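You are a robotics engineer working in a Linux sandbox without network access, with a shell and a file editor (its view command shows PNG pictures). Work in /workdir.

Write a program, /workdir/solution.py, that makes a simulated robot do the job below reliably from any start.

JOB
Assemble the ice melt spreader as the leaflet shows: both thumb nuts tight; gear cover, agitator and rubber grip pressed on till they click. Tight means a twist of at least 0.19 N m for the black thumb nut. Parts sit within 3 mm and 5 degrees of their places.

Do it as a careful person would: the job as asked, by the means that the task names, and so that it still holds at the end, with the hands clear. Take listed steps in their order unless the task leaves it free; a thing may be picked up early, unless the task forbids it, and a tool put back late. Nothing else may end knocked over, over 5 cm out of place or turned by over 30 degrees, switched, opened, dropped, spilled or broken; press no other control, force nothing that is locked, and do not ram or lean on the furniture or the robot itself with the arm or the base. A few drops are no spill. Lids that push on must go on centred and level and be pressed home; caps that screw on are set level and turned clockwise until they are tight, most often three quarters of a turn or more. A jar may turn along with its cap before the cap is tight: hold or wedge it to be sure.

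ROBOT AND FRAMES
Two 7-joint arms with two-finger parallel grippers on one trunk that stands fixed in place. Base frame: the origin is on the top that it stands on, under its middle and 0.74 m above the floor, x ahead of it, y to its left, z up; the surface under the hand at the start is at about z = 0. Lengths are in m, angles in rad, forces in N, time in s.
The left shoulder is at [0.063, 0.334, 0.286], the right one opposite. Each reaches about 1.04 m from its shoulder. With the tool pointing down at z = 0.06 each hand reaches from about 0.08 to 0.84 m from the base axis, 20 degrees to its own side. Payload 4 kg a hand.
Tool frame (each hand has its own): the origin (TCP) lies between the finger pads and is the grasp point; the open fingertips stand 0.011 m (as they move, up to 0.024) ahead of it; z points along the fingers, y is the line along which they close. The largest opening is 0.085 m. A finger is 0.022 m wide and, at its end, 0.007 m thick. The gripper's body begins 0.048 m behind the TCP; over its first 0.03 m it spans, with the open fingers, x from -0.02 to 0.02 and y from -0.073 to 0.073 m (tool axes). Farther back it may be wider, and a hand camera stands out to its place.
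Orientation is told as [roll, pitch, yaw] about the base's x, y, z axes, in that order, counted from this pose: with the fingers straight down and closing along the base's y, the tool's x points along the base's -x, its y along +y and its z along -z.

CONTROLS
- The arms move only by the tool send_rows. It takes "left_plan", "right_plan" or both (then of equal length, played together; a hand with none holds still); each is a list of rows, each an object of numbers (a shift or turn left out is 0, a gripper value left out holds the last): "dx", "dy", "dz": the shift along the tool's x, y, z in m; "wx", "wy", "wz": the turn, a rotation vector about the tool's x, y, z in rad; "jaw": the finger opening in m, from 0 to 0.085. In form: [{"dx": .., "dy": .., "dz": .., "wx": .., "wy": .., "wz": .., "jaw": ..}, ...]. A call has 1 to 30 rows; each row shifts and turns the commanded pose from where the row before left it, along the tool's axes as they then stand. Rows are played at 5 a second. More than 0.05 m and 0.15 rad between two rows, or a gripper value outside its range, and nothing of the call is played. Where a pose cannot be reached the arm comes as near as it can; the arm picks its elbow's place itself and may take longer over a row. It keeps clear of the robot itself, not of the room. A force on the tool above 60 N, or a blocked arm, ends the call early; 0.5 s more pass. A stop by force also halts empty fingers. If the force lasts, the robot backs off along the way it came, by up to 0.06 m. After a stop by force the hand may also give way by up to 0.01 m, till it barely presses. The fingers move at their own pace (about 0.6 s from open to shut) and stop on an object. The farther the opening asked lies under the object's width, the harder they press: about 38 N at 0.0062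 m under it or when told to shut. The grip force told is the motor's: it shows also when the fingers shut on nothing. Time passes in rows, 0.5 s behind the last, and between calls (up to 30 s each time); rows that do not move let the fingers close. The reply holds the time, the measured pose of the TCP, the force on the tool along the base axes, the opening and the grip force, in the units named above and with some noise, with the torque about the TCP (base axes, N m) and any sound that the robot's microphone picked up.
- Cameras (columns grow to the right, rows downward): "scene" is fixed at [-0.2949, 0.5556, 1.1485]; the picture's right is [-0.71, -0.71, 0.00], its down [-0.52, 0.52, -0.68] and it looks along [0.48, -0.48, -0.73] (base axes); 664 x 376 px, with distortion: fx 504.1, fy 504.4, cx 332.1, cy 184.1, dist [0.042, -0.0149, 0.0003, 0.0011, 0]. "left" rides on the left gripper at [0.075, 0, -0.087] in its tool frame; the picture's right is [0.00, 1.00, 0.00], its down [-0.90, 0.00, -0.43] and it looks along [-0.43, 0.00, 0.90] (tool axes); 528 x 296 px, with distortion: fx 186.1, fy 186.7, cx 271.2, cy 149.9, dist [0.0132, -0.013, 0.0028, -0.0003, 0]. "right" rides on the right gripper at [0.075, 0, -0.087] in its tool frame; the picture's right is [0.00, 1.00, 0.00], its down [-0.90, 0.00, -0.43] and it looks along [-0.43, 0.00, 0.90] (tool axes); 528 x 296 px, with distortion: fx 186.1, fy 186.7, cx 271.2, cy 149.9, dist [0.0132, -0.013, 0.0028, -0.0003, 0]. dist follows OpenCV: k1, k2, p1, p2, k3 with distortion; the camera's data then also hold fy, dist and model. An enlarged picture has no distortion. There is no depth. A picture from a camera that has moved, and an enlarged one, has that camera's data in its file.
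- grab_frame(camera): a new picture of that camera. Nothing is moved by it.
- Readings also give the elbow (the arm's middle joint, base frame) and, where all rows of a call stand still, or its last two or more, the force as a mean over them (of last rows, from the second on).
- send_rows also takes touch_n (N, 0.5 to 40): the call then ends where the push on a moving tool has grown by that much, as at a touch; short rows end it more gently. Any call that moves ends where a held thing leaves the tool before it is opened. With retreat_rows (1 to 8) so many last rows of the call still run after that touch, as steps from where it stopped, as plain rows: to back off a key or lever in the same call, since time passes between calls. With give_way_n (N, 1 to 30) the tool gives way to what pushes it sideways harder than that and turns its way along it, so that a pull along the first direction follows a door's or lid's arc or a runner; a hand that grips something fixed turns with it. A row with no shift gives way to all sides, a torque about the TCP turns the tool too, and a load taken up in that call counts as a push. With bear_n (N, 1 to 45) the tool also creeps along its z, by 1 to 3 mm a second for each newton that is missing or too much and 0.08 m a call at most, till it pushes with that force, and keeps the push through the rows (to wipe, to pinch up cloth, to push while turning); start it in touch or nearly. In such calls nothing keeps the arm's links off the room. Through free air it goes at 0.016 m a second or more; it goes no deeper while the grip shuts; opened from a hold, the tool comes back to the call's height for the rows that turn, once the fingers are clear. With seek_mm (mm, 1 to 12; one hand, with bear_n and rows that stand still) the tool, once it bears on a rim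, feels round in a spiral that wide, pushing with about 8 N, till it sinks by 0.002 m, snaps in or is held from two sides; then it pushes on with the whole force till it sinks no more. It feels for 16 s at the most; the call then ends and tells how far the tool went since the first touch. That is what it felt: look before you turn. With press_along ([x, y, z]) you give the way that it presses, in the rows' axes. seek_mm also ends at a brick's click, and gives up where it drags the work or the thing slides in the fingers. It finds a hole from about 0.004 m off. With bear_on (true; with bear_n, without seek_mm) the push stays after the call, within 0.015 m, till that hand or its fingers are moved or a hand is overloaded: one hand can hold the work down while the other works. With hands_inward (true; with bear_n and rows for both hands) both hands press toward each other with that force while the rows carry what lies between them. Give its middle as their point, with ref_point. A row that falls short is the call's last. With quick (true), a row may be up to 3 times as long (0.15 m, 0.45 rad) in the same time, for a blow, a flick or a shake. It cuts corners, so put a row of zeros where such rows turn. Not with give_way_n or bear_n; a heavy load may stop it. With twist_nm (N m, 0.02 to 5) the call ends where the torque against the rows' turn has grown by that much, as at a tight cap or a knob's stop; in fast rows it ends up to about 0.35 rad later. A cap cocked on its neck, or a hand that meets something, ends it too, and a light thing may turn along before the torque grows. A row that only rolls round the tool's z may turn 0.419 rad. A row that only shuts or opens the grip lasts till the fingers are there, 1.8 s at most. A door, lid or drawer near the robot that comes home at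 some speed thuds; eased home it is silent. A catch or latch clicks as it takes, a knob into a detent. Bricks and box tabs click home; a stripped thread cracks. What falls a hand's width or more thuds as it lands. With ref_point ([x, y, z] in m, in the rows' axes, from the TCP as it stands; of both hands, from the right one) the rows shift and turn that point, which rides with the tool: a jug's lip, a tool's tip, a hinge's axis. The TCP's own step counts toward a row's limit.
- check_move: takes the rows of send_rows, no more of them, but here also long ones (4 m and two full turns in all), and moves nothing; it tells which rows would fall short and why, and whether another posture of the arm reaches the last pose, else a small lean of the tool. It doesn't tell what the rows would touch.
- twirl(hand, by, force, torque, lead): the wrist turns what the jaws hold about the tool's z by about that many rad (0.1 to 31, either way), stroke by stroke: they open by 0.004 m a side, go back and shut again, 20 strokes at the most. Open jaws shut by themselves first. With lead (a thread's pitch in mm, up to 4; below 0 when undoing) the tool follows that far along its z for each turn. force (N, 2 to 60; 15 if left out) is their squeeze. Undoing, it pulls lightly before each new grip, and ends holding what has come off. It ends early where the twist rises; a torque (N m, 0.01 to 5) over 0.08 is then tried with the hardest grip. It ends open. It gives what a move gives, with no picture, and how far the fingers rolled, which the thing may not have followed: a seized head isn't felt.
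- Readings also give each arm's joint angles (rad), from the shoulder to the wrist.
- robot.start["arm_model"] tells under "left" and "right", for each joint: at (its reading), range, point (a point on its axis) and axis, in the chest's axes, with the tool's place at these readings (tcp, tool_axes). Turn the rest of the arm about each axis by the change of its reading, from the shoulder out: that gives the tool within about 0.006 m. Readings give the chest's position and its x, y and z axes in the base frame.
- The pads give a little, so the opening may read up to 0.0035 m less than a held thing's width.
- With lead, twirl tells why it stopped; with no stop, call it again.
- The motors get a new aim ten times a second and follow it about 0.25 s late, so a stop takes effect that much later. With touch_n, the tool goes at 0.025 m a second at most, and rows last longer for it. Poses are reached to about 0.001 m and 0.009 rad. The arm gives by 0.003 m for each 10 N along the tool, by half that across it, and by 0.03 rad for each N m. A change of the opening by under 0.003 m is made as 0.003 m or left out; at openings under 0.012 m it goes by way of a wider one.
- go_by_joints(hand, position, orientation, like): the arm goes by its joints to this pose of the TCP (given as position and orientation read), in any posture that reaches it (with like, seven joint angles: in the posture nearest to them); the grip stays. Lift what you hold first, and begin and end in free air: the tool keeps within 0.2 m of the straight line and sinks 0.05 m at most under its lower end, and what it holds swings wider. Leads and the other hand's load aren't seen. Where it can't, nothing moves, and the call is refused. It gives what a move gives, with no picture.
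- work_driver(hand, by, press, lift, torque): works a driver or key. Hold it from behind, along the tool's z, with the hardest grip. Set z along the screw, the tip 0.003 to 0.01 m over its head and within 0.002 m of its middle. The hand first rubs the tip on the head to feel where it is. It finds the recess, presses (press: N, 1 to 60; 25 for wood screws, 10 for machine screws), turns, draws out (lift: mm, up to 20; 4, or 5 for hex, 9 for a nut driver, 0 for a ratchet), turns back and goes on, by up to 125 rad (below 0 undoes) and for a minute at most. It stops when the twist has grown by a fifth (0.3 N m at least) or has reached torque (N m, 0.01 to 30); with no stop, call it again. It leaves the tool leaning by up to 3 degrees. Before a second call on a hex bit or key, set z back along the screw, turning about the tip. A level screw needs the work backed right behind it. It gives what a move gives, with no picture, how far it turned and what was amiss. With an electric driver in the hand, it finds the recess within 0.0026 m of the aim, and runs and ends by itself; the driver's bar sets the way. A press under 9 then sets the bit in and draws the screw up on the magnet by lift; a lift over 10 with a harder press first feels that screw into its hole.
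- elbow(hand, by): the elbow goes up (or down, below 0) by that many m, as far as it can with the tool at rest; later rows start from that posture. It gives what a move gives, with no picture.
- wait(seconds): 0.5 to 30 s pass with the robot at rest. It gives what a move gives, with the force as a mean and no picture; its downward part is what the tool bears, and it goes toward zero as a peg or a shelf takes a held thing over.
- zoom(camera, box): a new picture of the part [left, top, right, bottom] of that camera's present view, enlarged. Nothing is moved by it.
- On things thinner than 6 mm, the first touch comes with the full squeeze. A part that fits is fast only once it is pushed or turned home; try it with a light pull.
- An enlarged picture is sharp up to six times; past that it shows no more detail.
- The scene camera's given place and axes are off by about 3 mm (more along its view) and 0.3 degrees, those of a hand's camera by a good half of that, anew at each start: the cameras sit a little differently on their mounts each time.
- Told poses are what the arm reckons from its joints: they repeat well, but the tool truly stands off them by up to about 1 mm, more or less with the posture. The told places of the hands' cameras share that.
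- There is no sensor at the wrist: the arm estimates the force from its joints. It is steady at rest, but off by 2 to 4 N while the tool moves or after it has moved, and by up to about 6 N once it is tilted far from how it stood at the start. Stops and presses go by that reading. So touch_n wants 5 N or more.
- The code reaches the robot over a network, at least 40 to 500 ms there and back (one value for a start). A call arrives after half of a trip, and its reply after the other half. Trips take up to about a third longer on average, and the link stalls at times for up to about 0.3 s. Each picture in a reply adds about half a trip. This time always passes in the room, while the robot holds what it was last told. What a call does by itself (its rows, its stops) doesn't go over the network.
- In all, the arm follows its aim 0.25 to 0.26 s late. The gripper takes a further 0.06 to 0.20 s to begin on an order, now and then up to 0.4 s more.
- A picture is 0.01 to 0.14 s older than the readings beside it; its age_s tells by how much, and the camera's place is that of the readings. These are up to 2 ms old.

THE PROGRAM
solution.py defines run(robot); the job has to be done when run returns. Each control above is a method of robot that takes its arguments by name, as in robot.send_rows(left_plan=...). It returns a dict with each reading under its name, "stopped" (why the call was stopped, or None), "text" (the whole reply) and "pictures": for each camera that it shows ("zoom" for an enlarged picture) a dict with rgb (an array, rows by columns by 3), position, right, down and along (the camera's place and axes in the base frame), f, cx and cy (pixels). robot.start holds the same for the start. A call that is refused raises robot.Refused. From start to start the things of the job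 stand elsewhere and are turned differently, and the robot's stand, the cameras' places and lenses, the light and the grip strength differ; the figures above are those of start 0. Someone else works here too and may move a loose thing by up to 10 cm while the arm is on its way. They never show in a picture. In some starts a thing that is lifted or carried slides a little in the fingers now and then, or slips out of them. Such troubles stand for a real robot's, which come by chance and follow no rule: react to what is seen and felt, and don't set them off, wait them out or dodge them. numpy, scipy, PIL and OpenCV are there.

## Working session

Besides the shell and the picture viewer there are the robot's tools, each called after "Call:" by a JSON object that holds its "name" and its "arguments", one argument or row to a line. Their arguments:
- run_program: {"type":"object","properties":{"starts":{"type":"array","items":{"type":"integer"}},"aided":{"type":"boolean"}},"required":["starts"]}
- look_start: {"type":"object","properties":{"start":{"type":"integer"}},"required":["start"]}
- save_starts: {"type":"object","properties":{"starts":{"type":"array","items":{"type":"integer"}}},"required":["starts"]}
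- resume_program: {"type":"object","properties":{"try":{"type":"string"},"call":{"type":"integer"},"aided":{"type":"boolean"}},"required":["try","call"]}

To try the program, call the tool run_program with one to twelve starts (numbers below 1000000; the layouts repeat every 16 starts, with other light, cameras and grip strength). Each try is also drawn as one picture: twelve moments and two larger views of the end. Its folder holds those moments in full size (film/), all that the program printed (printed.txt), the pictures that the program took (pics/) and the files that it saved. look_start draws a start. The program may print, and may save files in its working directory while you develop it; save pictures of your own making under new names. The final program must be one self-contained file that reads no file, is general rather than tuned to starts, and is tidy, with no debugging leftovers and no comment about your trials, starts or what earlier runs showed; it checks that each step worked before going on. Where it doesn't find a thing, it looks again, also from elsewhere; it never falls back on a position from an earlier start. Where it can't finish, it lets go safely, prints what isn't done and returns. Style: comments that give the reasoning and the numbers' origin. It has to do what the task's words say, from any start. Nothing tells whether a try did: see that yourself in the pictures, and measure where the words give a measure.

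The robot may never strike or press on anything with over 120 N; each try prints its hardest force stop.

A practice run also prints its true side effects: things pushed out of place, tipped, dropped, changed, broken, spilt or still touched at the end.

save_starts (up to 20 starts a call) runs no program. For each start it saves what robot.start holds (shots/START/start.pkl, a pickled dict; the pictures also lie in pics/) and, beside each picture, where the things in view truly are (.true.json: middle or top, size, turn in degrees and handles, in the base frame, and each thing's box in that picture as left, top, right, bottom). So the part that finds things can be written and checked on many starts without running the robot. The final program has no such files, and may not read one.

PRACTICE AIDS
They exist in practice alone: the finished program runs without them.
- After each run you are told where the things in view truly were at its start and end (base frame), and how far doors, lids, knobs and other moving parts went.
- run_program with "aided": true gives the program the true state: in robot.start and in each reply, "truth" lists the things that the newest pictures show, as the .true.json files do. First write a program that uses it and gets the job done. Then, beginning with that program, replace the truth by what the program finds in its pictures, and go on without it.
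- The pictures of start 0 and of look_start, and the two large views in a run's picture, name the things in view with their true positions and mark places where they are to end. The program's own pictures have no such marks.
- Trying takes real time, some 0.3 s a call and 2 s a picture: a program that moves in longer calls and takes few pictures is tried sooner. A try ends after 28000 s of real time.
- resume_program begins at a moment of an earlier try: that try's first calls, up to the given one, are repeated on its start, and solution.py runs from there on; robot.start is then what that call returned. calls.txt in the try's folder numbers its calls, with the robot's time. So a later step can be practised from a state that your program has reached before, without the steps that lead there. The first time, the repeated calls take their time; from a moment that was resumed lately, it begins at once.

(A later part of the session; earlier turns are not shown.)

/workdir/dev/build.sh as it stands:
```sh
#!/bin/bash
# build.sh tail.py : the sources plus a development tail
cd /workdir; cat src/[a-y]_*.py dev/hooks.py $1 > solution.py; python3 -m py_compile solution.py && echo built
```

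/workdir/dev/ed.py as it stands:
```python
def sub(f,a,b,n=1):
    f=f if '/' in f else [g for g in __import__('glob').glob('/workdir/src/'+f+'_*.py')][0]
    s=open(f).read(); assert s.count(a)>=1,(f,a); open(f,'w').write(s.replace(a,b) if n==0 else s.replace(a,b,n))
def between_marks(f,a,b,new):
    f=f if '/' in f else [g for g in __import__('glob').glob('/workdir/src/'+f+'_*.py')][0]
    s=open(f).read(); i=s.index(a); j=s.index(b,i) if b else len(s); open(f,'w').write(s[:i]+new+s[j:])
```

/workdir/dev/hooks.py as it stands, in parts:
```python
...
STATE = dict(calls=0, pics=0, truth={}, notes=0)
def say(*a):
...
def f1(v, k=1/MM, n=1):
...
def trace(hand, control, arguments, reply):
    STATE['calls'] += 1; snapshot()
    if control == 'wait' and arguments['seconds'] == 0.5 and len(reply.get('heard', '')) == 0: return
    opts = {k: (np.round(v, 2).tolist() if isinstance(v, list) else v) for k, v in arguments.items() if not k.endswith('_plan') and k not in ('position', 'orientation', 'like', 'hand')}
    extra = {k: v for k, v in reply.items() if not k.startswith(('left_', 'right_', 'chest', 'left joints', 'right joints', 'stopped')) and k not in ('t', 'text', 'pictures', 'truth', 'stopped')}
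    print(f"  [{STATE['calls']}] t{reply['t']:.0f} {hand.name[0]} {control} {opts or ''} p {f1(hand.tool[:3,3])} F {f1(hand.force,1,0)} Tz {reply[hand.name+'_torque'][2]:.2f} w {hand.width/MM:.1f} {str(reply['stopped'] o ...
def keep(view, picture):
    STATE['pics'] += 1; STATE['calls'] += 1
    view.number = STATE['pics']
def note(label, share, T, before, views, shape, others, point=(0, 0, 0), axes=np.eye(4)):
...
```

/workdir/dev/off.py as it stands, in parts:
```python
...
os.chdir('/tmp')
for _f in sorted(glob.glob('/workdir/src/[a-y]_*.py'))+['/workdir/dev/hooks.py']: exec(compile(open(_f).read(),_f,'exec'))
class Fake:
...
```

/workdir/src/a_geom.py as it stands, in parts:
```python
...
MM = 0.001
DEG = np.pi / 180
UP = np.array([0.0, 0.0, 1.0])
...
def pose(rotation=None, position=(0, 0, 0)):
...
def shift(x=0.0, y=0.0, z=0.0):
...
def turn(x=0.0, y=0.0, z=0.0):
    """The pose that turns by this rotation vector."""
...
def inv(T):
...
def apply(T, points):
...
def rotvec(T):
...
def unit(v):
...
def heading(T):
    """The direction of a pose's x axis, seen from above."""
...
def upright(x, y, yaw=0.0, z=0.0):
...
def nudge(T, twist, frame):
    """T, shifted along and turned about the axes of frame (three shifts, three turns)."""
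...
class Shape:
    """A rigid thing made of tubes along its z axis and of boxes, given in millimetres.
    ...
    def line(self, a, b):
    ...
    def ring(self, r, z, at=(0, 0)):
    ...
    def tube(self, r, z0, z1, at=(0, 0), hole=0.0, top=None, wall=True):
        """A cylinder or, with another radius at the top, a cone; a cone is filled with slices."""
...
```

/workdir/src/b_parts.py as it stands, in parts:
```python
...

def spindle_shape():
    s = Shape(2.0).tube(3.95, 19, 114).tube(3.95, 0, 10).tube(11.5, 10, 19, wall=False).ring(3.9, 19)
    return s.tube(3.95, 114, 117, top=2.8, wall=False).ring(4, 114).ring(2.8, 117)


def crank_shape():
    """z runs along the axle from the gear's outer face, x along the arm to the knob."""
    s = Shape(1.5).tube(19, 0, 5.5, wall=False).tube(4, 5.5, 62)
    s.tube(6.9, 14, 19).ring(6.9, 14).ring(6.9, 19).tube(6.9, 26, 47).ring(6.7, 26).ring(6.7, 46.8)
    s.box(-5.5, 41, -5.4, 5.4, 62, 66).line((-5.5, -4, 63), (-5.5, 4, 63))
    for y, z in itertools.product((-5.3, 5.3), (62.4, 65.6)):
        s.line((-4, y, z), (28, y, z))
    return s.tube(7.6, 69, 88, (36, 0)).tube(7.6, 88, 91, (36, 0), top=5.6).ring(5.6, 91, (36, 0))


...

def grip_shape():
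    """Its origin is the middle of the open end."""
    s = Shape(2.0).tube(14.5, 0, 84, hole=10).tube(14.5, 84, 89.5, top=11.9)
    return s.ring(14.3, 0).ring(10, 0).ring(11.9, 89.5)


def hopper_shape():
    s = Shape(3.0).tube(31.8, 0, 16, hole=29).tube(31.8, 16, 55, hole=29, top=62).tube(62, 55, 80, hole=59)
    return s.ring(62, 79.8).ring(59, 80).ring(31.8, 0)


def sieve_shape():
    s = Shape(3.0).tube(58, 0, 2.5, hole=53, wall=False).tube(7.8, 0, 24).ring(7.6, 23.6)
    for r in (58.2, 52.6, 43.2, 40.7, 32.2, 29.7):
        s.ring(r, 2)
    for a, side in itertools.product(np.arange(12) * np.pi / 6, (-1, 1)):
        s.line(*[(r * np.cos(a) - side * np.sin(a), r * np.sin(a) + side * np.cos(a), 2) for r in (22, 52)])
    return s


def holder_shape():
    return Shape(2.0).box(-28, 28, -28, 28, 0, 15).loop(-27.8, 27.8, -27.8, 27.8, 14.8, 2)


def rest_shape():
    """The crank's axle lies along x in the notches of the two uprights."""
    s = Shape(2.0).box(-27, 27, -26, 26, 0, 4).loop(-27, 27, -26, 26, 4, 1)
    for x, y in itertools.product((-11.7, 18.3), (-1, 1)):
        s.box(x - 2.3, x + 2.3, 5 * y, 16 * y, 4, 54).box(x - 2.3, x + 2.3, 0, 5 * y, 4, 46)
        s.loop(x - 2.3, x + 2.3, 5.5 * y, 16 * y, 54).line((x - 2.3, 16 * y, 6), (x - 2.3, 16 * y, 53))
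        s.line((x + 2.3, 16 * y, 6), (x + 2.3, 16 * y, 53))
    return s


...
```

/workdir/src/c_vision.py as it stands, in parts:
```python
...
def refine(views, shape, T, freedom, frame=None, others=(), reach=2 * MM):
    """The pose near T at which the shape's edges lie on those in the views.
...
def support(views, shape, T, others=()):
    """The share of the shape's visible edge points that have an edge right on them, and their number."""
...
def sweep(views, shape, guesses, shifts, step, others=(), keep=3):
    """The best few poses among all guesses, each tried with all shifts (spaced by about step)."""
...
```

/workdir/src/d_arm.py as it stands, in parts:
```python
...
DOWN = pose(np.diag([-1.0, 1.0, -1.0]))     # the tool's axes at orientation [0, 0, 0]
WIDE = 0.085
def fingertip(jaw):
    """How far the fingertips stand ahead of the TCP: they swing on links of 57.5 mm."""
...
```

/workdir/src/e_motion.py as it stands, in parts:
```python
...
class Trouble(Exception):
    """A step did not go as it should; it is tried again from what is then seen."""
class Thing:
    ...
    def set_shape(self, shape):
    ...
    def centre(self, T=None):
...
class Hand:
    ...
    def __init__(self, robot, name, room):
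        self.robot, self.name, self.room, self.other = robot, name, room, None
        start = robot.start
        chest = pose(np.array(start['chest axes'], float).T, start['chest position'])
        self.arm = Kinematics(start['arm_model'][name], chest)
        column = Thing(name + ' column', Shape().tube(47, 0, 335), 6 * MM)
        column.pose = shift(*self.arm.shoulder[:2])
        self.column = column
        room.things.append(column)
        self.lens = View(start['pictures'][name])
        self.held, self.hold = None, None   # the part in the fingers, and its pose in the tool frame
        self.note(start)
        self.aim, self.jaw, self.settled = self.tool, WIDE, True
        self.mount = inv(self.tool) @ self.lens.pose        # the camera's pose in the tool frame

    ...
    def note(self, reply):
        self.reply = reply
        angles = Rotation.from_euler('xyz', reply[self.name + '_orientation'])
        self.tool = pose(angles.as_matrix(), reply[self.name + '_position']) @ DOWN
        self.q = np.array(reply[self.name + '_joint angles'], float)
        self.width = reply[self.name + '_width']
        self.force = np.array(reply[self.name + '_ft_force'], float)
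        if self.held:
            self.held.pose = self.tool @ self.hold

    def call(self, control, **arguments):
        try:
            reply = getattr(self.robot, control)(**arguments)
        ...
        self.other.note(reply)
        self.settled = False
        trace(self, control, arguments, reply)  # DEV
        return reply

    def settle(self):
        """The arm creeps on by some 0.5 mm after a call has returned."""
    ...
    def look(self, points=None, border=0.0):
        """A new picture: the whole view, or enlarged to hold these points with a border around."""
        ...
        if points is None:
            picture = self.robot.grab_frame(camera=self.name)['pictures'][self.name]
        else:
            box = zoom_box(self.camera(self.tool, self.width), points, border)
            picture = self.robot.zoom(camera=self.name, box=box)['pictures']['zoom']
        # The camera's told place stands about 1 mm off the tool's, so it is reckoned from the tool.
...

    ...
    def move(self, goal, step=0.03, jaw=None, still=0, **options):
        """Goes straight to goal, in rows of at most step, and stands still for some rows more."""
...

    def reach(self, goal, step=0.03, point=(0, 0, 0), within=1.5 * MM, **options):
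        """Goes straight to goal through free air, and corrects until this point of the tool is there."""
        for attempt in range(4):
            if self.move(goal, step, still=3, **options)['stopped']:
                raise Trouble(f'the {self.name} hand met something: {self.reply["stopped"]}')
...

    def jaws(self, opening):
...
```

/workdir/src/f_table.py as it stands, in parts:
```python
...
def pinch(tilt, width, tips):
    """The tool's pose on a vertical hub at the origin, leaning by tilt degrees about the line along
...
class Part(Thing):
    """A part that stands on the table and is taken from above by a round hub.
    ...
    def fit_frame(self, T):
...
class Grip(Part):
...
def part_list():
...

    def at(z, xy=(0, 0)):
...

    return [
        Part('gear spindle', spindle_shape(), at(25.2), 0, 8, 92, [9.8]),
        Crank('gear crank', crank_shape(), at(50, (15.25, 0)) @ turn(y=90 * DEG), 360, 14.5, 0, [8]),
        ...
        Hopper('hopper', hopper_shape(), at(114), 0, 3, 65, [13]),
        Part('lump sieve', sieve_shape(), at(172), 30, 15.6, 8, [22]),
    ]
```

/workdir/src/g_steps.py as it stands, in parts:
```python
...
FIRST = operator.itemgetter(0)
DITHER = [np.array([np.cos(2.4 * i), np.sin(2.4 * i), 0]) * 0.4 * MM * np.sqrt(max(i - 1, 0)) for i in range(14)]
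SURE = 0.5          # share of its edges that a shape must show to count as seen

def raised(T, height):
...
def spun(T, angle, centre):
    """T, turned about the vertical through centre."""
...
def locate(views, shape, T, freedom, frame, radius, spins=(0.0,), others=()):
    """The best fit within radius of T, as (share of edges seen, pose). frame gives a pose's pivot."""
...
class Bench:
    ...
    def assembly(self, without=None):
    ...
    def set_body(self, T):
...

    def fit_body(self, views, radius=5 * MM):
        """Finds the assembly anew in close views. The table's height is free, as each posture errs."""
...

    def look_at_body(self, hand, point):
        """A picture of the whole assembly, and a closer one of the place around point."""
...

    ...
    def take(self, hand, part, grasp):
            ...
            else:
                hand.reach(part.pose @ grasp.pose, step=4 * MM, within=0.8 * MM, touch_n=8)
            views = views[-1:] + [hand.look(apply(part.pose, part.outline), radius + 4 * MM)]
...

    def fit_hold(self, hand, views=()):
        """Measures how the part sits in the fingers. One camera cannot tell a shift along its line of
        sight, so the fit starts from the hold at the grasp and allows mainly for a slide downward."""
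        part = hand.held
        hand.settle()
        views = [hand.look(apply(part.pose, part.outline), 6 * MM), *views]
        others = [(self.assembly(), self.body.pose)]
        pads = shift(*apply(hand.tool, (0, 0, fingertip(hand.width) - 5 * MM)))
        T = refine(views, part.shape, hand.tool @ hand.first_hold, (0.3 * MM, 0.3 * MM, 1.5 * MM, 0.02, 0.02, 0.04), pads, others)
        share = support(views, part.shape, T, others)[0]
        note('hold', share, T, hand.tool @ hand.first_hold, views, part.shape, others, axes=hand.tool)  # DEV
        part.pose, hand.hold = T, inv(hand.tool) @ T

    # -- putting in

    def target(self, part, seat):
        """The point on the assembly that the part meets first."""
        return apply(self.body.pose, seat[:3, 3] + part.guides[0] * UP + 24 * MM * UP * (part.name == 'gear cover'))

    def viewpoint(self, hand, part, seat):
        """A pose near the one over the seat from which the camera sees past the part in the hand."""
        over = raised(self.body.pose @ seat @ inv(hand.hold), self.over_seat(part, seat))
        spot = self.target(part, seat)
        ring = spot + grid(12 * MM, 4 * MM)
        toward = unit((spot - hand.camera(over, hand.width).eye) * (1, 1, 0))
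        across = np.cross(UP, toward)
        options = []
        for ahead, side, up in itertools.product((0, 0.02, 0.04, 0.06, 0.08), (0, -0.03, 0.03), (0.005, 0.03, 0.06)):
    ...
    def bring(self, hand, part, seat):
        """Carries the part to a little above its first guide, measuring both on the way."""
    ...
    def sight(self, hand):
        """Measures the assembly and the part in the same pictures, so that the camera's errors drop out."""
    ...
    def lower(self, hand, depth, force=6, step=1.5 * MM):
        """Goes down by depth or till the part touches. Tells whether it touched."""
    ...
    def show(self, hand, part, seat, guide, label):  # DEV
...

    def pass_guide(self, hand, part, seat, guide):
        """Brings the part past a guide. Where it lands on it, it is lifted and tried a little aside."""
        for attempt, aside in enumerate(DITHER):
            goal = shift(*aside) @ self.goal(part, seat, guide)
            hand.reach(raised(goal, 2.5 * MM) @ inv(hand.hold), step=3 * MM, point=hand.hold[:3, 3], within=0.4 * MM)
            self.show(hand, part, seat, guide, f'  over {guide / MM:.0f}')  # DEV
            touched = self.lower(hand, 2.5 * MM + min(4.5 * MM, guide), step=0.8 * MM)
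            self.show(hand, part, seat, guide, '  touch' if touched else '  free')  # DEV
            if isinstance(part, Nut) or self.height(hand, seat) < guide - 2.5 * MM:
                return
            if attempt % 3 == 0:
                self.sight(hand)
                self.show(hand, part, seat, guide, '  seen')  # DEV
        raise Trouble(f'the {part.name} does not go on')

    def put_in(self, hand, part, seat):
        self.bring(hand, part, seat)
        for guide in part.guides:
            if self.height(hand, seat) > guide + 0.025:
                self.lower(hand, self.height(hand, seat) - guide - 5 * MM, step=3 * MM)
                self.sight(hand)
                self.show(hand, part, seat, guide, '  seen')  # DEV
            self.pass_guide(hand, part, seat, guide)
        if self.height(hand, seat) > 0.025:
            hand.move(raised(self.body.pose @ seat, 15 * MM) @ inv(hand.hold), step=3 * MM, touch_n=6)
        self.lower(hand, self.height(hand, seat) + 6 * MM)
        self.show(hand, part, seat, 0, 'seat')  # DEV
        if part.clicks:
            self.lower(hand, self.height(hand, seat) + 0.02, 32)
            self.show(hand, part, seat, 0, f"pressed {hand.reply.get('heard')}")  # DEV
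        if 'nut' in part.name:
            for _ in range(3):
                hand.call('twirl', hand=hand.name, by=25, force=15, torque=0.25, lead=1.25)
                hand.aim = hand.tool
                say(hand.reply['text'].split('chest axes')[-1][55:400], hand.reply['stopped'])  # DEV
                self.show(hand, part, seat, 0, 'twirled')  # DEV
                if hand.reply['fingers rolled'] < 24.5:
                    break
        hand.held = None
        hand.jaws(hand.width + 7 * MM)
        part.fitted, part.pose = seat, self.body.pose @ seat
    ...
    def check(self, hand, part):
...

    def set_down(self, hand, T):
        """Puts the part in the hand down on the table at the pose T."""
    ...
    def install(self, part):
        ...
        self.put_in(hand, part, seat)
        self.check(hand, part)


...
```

View /tmp/a.png

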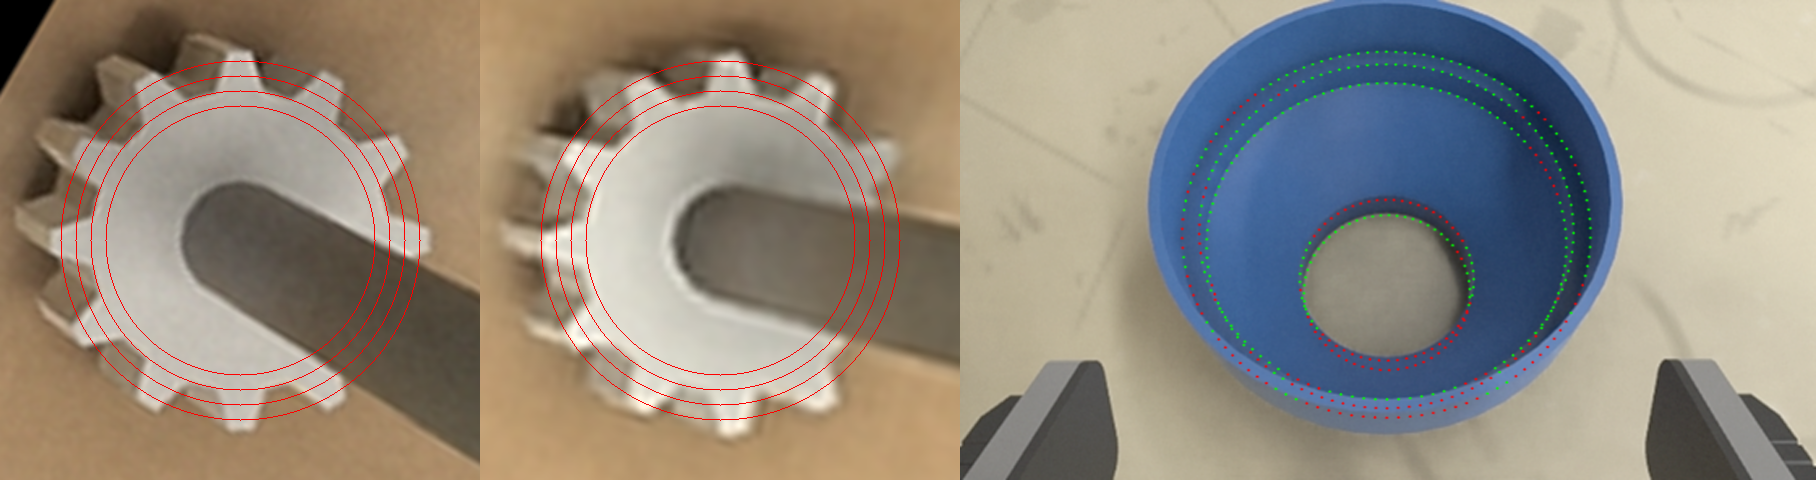

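```bash
cd /workdir && cat > /tmp/e4.py <<'EOF'
exec(open('/workdir/dev/ed.py').read())
between_marks('b', 'def spindle_shape', 'def crank_shape', '''def spindle_shape(teeth=True):
    s = Shape(2.0).tube(3.95, 19, 114).tube(3.95, 0, 10).tube(10, 10, 19, wall=False).ring(3.9, 19.2)
    s.tube(3.95, 114, 117, top=2.8, wall=False).ring(4, 114).ring(2.8, 117)
    s.spacing = 0.8
    for a in np.arange(12) * np.pi / 6 if teeth else []:
        corners = apply(turn(z=a), [(9.9, -1.6, 19), (12.6, -0.75, 19), (12.6, 0.75, 19), (9.9, 1.6, 19)])
        for start, end in zip(corners, corners[1:]):
            s.line(start, end)
    return s


''')
between_marks('b', 'def grip_shape', 'def holder_shape', '''def grip_shape():
    """Its origin is the middle of the open end."""
    s = Shape(2.0).tube(14.7, 0, 86.2, hole=10).tube(14.3, 86.2, 89.5, top=11.6)
    return s.ring(14.4, 0).ring(10, 0).ring(14.3, 86.2).ring(11.6, 89.4)


def hopper_shape():
    s = Shape(3.0).tube(32, 0, 14, hole=29.3).tube(32, 14, 54.5, hole=29.3, top=62).tube(62, 54.5, 80, hole=59)
    return s.ring(61.9, 79.9).ring(58.9, 80).ring(58.6, 58.2).ring(53.8, 58).ring(32.1, 0).ring(29.4, 0)


def sieve_shape():
    s = Shape(3.0).tube(58, 0, 3, hole=53, wall=False).tube(8, 4, 24).ring(7.8, 23.8)
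    for r in (58.1, 52.7, 42.9, 40.9, 31.9, 30, 20.8):
        s.ring(r, 3.6)
    for a, side in itertools.product(np.arange(12) * np.pi / 6, (-1, 1)):
        s.line(*apply(turn(z=a), [(22, side, 3.6), (52, side, 3.6)]))
    return s


''')
sub('b', "itertools.product((-11.7, 18.3), (-1, 1))", "itertools.product((-9, 21.3), (-1, 1))")
sub('f', "Part('gear spindle', spindle_shape(), at(25.2), 0,", "Part('gear spindle', spindle_shape(), at(25.2), 30,")
sub('f', "at(172), 30, 15.6, 8, [22])", "at(172), 30, 16, 9, [22])")

# hand: sounds, guarded moves, loss of the load
sub('e', """        self.force = np.array(reply[self.name + '_ft_force'], float)
""", """        self.force, self.twist = np.array(reply[self.name + '_ft_force'], float), reply[self.name + '_torque'][2]
        self.clicked |= 'snap' in reply.get('heard', '')
""")
sub('e', """        self.note(start)
        self.aim""", """        self.first_hold, self.clicked = None, False
        self.note(start)
        self.aim""")
sub('e', """            picture = self.robot.grab_frame(camera=self.name)['pictures'][self.name]
""", """            picture = self.call('grab_frame', camera=self.name)['pictures'][self.name]
""")
sub('e', "picture = self.robot.zoom(camera=self.name, box=box)['pictures']['zoom']", "picture = self.call('zoom', camera=self.name, box=box)['pictures']['zoom']")
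sub('e', "        self.settled = False\n        trace(", "        self.settled &= control in ('grab_frame', 'zoom')\n        trace(")
sub('e', "def reach(self, goal, step=0.03, point=(0, 0, 0), within=1.5 * MM, **options):", "def reach(self, goal, step=5 * MM, point=(0, 0, 0), within=1.5 * MM):")
sub('e', "if self.move(goal, step, still=3, **options)['stopped']:", "if self.move(goal, step, still=3, touch_n=8)['stopped']:")
sub('/workdir/dev/hooks.py', "STATE['pics'] += 1; STATE['calls'] += 1", "STATE['pics'] += 1")
sub('/workdir/dev/hooks.py', "    if control == 'wait' and arguments['seconds'] == 0.5 and len(", "    if (control in ('zoom', 'grab_frame') or control == 'wait' and arguments['seconds'] == 0.5) and len(")
sub('g', "step=4 * MM, within=0.8 * MM, touch_n=8)", "step=4 * MM, within=0.8 * MM)")

between_marks('g', '    def fit_body', '    def look_at_body', '''    def fit_body(self, views, radius=5 * MM, without=None):
        """Finds the assembly anew in close views. The table's height is free, as each posture errs."""
        others = [(part.shape, part.pose) for part in (*(hand.held for hand in self.hands), without) if part]
        freedom = np.array([3 * MM, 3 * MM, 0.5 * MM, 0.002, 0.002, 0.03])
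        level = upright(*self.body.pose[:2, 3], heading(self.body.pose))
        shape = self.assembly(without)
        share, T = locate(views, shape, level, freedom, lambda T: T @ shift(z=0.06), radius,
                          np.array([0, -1, 1]) * radius / 0.1, others)
        note('body', share, T, level, views, shape, others)  # DEV
        if support(views[-2:], shape, T, others)[0] < SURE:
            raise Trouble('the spreader body is not where it was')
        self.set_body(T)

''')
between_marks('g', '    def fit_hold', '    # -- putting in', '''    def fit_hold(self, hand, views=()):
        """Measures how the part sits in the fingers. One camera cannot tell a shift along its line of
        sight, so the fit keeps to the hold known so far unless the part has plainly slid or swung down."""
        part = hand.held
        hand.settle()
        if hand.width < hand.jaw + 1.2 * MM:
            raise Trouble(f'the {part.name} has slipped out')
        known = hand.tool @ hand.first_hold
        views = [hand.look(apply(known, part.outline), 10 * MM), *views]
        others = [(self.assembly(), self.body.pose)]
        pads = hand.tool @ shift(z=fingertip(hand.width) - 5 * MM)
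        frame = shift(*pads[:3, 3])
        freedom = (0.3 * MM, 0.3 * MM, 1.5 * MM, 0.02, 0.02, 0.04)
        down = unit(pads[2, 1] * pads[:3, 1] - UP)
        swings = [nudge(known, (0, 0, 0, 0, angle, 0), pads) for angle in np.arange(-7, 8) * 3 * DEG]
        slid = sweep(views[:1], part.shape, swings, np.arange(-8, 22)[:, None] * MM * down, 1.5 * MM, others)
        fits = [refine(views, part.shape, T, freedom, frame, others) for T in (known, *slid)]
        shares = [support(views, part.shape, T, others)[0] for T in fits]
        best = int(np.argmax(np.array(shares) + 0.05 * (np.arange(len(fits)) == 0)))
        note('hold' + ' SLID' * (best > 0), shares[best], fits[best], known, views, part.shape, others, axes=hand.tool)  # DEV
        if shares[best] < SURE:
            raise Trouble(f'the {part.name} is askew in the fingers')
        part.pose, hand.hold = fits[best], inv(hand.tool) @ fits[best]
        if best > 0:
            hand.first_hold = hand.hold

''')
between_marks('g', '    def pass_guide', '    def set_down', '''    def pass_guide(self, hand, part, seat, guide):
        """Brings the part past a guide. Where it lands on it, it is lifted and tried a little aside."""
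        for attempt, aside in enumerate(DITHER):
            goal = shift(*aside) @ self.goal(part, seat, guide)
            hand.reach(raised(goal, 2.5 * MM) @ inv(hand.hold), step=3 * MM, point=hand.hold[:3, 3], within=0.4 * MM)
            touched = self.lower(hand, 2.5 * MM + min(4.5 * MM, guide), step=0.8 * MM)
            self.show(hand, part, seat, guide, f'  {guide / MM:.0f} ' + ('touch' if touched else 'free'))  # DEV
            # A nut does not slip over its stud: its thread starts at the very top.
            if isinstance(part, Nut) or self.height(hand, seat) < guide - 2.5 * MM:
                return
            if attempt % 3 == 0:
                self.sight(hand)
                self.show(hand, part, seat, guide, '  seen')  # DEV
        raise Trouble(f'the {part.name} does not go on')

    def put_in(self, hand, part, seat):
        """Threads the part over its guides, brings it down onto its seat, and lets go."""
        self.bring(hand, part, seat)
        hand.clicked = False
        for guide in part.guides:
            if self.height(hand, seat) > guide + 0.03:
                self.lower(hand, self.height(hand, seat) - guide - 8 * MM, step=3 * MM)
                self.sight(hand)
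                self.show(hand, part, seat, guide, '  seen')  # DEV
            self.pass_guide(hand, part, seat, guide)
        if self.height(hand, seat) > 0.025:
            hand.move(raised(self.body.pose @ seat, 15 * MM) @ inv(hand.hold), step=3 * MM, touch_n=6)
        if not isinstance(part, Nut):
            self.lower(hand, self.height(hand, seat) + 5 * MM)
            self.show(hand, part, seat, 0, 'seat')  # DEV
        for force in (20, 34) if part.clicks else ():
            if not hand.clicked:
                self.lower(hand, self.height(hand, seat) + 0.014, force)
                self.show(hand, part, seat, 0, f"pressed {force} {hand.clicked}")  # DEV
        hand.held, part.fitted = None, inv(self.body.pose) @ part.pose
        if isinstance(part, Nut):
            self.screw_down(hand, part)
        else:
            hand.jaws(hand.width + 7 * MM)
        self.back_off(hand)

    def back_off(self, hand):
        hand.move(raised(hand.aim, 0.01), step=5 * MM)
        hand.move(raised(hand.aim, 0.05))

    def measure(self, hand, part, seat):
        """Finds a part that has been let go at or somewhat above its seat. Gives its offset from that."""
        views = self.look_at_body(hand, part.centre())
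        self.fit_body(views, without=part)
        others, goal = [(self.assembly(part), self.body.pose)], self.body.pose @ seat
        spins = [spun(goal, angle, goal[:3, 3]) for angle in np.arange(-3, 4) * 4 * DEG * part.stands]
        guesses = sweep(views, part.shape, spins, np.arange(0, part.guides[0] + 3 * MM, MM)[:, None] * UP, 1.5 * MM, others, 2)
        fits = [refine(views, part.shape, T, (0.7 * MM, 0.7 * MM, 2 * MM, 0.03, 0.03, 0.1), part.fit_frame(T), others)
                for T in (goal, *guesses)]
        share, T = max(((support(views, part.shape, T, others)[0] + 0.03 * (T is fits[0]), T) for T in fits), key=FIRST)
        note('check', share, T, goal, views, part.shape, others, axes=self.body.pose)  # DEV
        if share < SURE:
            raise Trouble(f'the {part.name} is not at its place')
        part.pose, part.fitted = T, inv(self.body.pose) @ T
        return (T - goal)[:3, 3], rotvec(T @ inv(goal))

    # -- the thumb nuts

    def screw_down(self, hand, nut):
        """Runs the nut down its stud, some six turns, and tightens it."""
        for _ in range(8):
            # With this light squeeze the fingers slip on a seated nut before they could turn the body along.
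            reply = hand.call('twirl', hand=hand.name, by=14, force=12, torque=0.08, lead=PITCH / MM)
            hand.aim = hand.tool
            hand.jaws(nut.width + 14 * MM)
            # The fingers are centred on the nut anew, with the wrist in the middle of its range.
            hand.move(hand.aim @ turn(z=-hand.q[6] * hand.arm.signs[6]))
            height = self.measure(hand, nut, nut.seat)[0][2]
            say(f"twirled {reply['fingers rolled']:.1f} {str(reply['stopped'])[:40]} h {height / MM:.1f}")  # DEV
            if height > nut.guides[0] + 2 * MM:
                raise Trouble(f'the {nut.name} has not caught its thread')
            axis = raised(self.body.pose @ nut.seat, max(height, 0))[:3, 3]
            hand.reach(upright(*axis[:2], heading(hand.aim @ DOWN), axis[2]) @ pinch(0, nut.width, nut.tips + 1), within=0.6 * MM)
            if height < (2 * MM if reply['stopped'] else 0.5 * MM) and self.tighten(hand, nut):
                return
        raise Trouble(f'the {nut.name} does not get tight')

    def tighten(self, hand, nut):
        """Turns the nut on with the hardest grip, and tells whether the twist has reached TIGHT.

        The twist is read at rest between small steps, as it is too noisy while the arm moves. Left to
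        itself the body turns along at about 0.25 N m, so the hand also bears down on it by 3 mm (10 N)."""

        def step(sink):
            hand.move(raised(hand.aim, -sink) @ turn(z=0.05), still=4)
            return hand.twist

        idle, twists = np.mean([step(0) for _ in range(4)]), []
        hand.jaws(0)
        if hand.width < nut.width - 5 * MM:
            raise Trouble(f'the {nut.name} is not between the fingers')
        hand.move(raised(hand.aim, -3 * MM), step=1.5 * MM)
        # The nut has 12 lobes, so within 20 steps the fingers come upon the flanks that give the most twist.
        while len(twists) < 20 and np.sum(twists[-3:]) < 3 * TIGHT:
            twists.append(step(0.05 * MM) - idle)
        say(f'idle {idle:.2f} twists', f1(twists, 1, 2), f'Fz {hand.force[2]:.0f}')  # DEV
        hand.move(raised(hand.aim, 3 * MM), step=1.5 * MM)
        hand.jaws(nut.width + 14 * MM)
        return np.sum(twists[-3:]) >= 3 * TIGHT

''')
sub('g', "        self.check(hand, part)\n", """        offset, turned = self.measure(hand, part, seat)
        say(f'checked {f1(offset)} rot {f1(turned, 1 / DEG)}')  # DEV
        part.fitted = seat
        if part is self.parts[0]:
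            part.set_shape(spindle_shape(teeth=False))
        hand.jaws(WIDE)
""")
sub('g', "SURE = 0.5 ", "PITCH = 1.25 * MM   # the studs are M8\nTIGHT = 0.28        # N m: the 0.19 asked for, and twice the noise of three readings\nSURE = 0.5 ")
EOF
python3 /tmp/e4.py && dev/build.sh dev/tail2.py; sed -i 's/; STATE\[.calls.\] += 2/; STATE["calls"] += 2/' dev/tail2.py; awk '/== gear cover/,/== spinner/' runs/020_start34/printed.txt; awk '/== flow disc/,/== agit/' runs/020_start34/log.txt | grep "^n"
```

```text
built
== gear cover: right, tilt 20 cost 1.8
width 68.4 of 68.0
  over 68 h 70.9 off 0.6 -0.1 rot 0.0 -0.1 0.2
  touch h 69.7 off 0.7 0.1 rot 0.0 -0.1 0.2
  seen h 69.1 off 0.4 0.7 rot 0.8 -0.7 0.1
  over 68 h 70.7 off 0.1 0.5 rot -0.1 -0.1 0.1
  touch h 69.0 off 0.1 -1.5 rot -0.3 0.1 0.0
  over 68 h 70.8 off -0.4 0.5 rot 0.4 -0.1 0.1
  free h 64.1 off -0.4 0.5 rot 0.4 -0.1 0.1
  seen h 10.7 off 0.9 0.0 rot -0.2 0.5 0.1
  over 6 h 8.5 off 0.0 -0.5 rot 0.1 0.1 0.0
  free h 2.0 off 0.1 0.3 rot 0.0 0.2 0.2
seat h 1.5 off 0.0 0.2 rot 0.0 0.1 0.0
pressed snap h -9.9 off -0.0 -0.1 rot -0.3 0.6 -0.2
== spinner disc: right, tilt 0 cost 0.5
n76 flow disc s0.96 d 0.3 0.2 0.6 r 0.0 0.1 -0.1
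n77 flow disc s0.96 d -0.0 -0.1 -0.0 r 0.1 0.1 -0.0
n78 flow disc s0.95 d -0.0 -0.0 -0.2 r 0.0 0.1 0.2
n79 gripped s1.00 d 0.4 0.1 -0.0 r -0.1 -0.0 -1.6
n80 hold s1.00 d 0.1 0.0 -0.2 r -0.1 0.0 -0.1
n81 body s0.78 d -1.2 1.8 -0.2 r -0.1 0.0 -0.2
n82 spindle s0.84 d 0.5 0.2 -0.2 r -0.1 0.3 0.0
n83 body s0.78 d 0.4 -0.4 0.4 r -0.3 -0.1 0.2
n84 spindle s0.00 d -0.0 0.0 -0.0 r 0.0 0.0 -0.0
n85 body s0.78 d -0.0 0.1 0.2 r 0.0 -0.0 -0.2
n86 check s0.99 d 0.7 -0.4 -0.9 r -0.9 -0.6 -3.1
```

Call:
{"name": "run_program", "arguments": {
  "starts": [57],
  "aided": true
}}

```text
start 57: the program crashed; ended at 0 s after 1 calls; force stops 0; side effects: none; picture: runs/026_start57/film.png
truly, at the start (base frame, m): spreader body middle [0.353, -0.068, 0.061], turned 4.0 degrees; gear spindle middle [0.465, 0.05, 0.064], turned -124.0 degrees; gear crank middle [0.324, -0.373, 0.025], turned -153.0 degrees; spinner disc middle [0.235, 0.106, 0.011], turned -106.0 degrees; hopper deck middle [0.535, 0.25, 0.009], turned -144.0 degrees; flow disc middle [0.369, 0.186, 0.01], turned 39.0 degrees; hopper middle [0.542, -0.5, 0.04], turned -125.0 degrees; lump sieve middle [0.192, -0.513, 0.012], turned -13.0 degrees; gear cover middle [0.177, -0.13, 0.018], turned 79.0 degrees; black thumb nut middle [0.527, -0.076, 0.008], turned 162.0 degrees; black thumb nut middle [0.485, -0.17, 0.008], turned 38.0 degrees; agitator middle [0.459, -0.241, 0.009], turned -176.0 degrees; rubber grip middle [0.284, -0.17, 0.015], turned 2.0 degrees; crank rest middle [0.51, -0.297, 0.027], turned -90.0 degrees; spindle holder middle [0.465, 0.05, 0.008], turned -124.0 degrees; spreader leaflet middle [0.674, -0.1, 0.133], turned -90.0 degrees
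truly, at the end (base frame, m): spreader body middle [0.353, -0.068, 0.061], turned 4.0 degrees; gear spindle middle [0.465, 0.05, 0.064], turned -124.0 degrees; gear crank middle [0.324, -0.373, 0.025], turned -153.0 degrees; spinner disc middle [0.235, 0.106, 0.011], turned -106.0 degrees; hopper deck middle [0.535, 0.25, 0.009], turned -144.0 degrees; flow disc middle [0.369, 0.186, 0.01], turned 39.0 degrees; hopper middle [0.542, -0.5, 0.04], turned -125.0 degrees; lump sieve middle [0.192, -0.513, 0.012], turned -13.0 degrees; gear cover middle [0.177, -0.13, 0.018], turned 79.0 degrees; black thumb nut middle [0.527, -0.076, 0.008], turned 162.0 degrees; black thumb nut middle [0.485, -0.17, 0.008], turned 38.0 degrees; agitator middle [0.459, -0.241, 0.009], turned -176.0 degrees; rubber grip middle [0.284, -0.17, 0.015], turned 2.0 degrees; crank rest middle [0.51, -0.297, 0.027], turned -90.0 degrees; spindle holder middle [0.465, 0.05, 0.008], turned -124.0 degrees; spreader leaflet middle [0.674, -0.1, 0.133], turned -90.0 degrees
Traceback (most recent call last):
  File "solution.py", line 1713, in run
    calibrate(hand)
    ~~~~~~~~~^^^^^^
  File "solution.py", line 1602, in calibrate
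    views = [hand.look(apply(hand.tool, (0, side * 0.045, -0.008)), 0.018) for side in (-1, 1)]
             ~~~~~~~~~^^^^^^^^^^^^^^^^^^^^^^^^^^^^^^^^^^^^^^^^^^^^^^^^^^^^
  File "solution.py", line 818, in look
    picture = self.call('zoom', camera=self.name, box=box)['pictures']['zoom']
              ~~~~~~~~~^^^^^^^^^^^^^^^^^^^^^^^^^^^^^^^^^^^
  File "solution.py", line 785, in call
    self.note(reply)
    ~~~~~~~~~^^^^^^^
  File "solution.py", line 771, in note
    angles = Rotation.from_euler('xyz', reply[self.name + '_orientation'])
                                        ~~~~~^^^^^^^^^^^^^^^^^^^^^^^^^^^^
KeyError: 'left_orientation'
```

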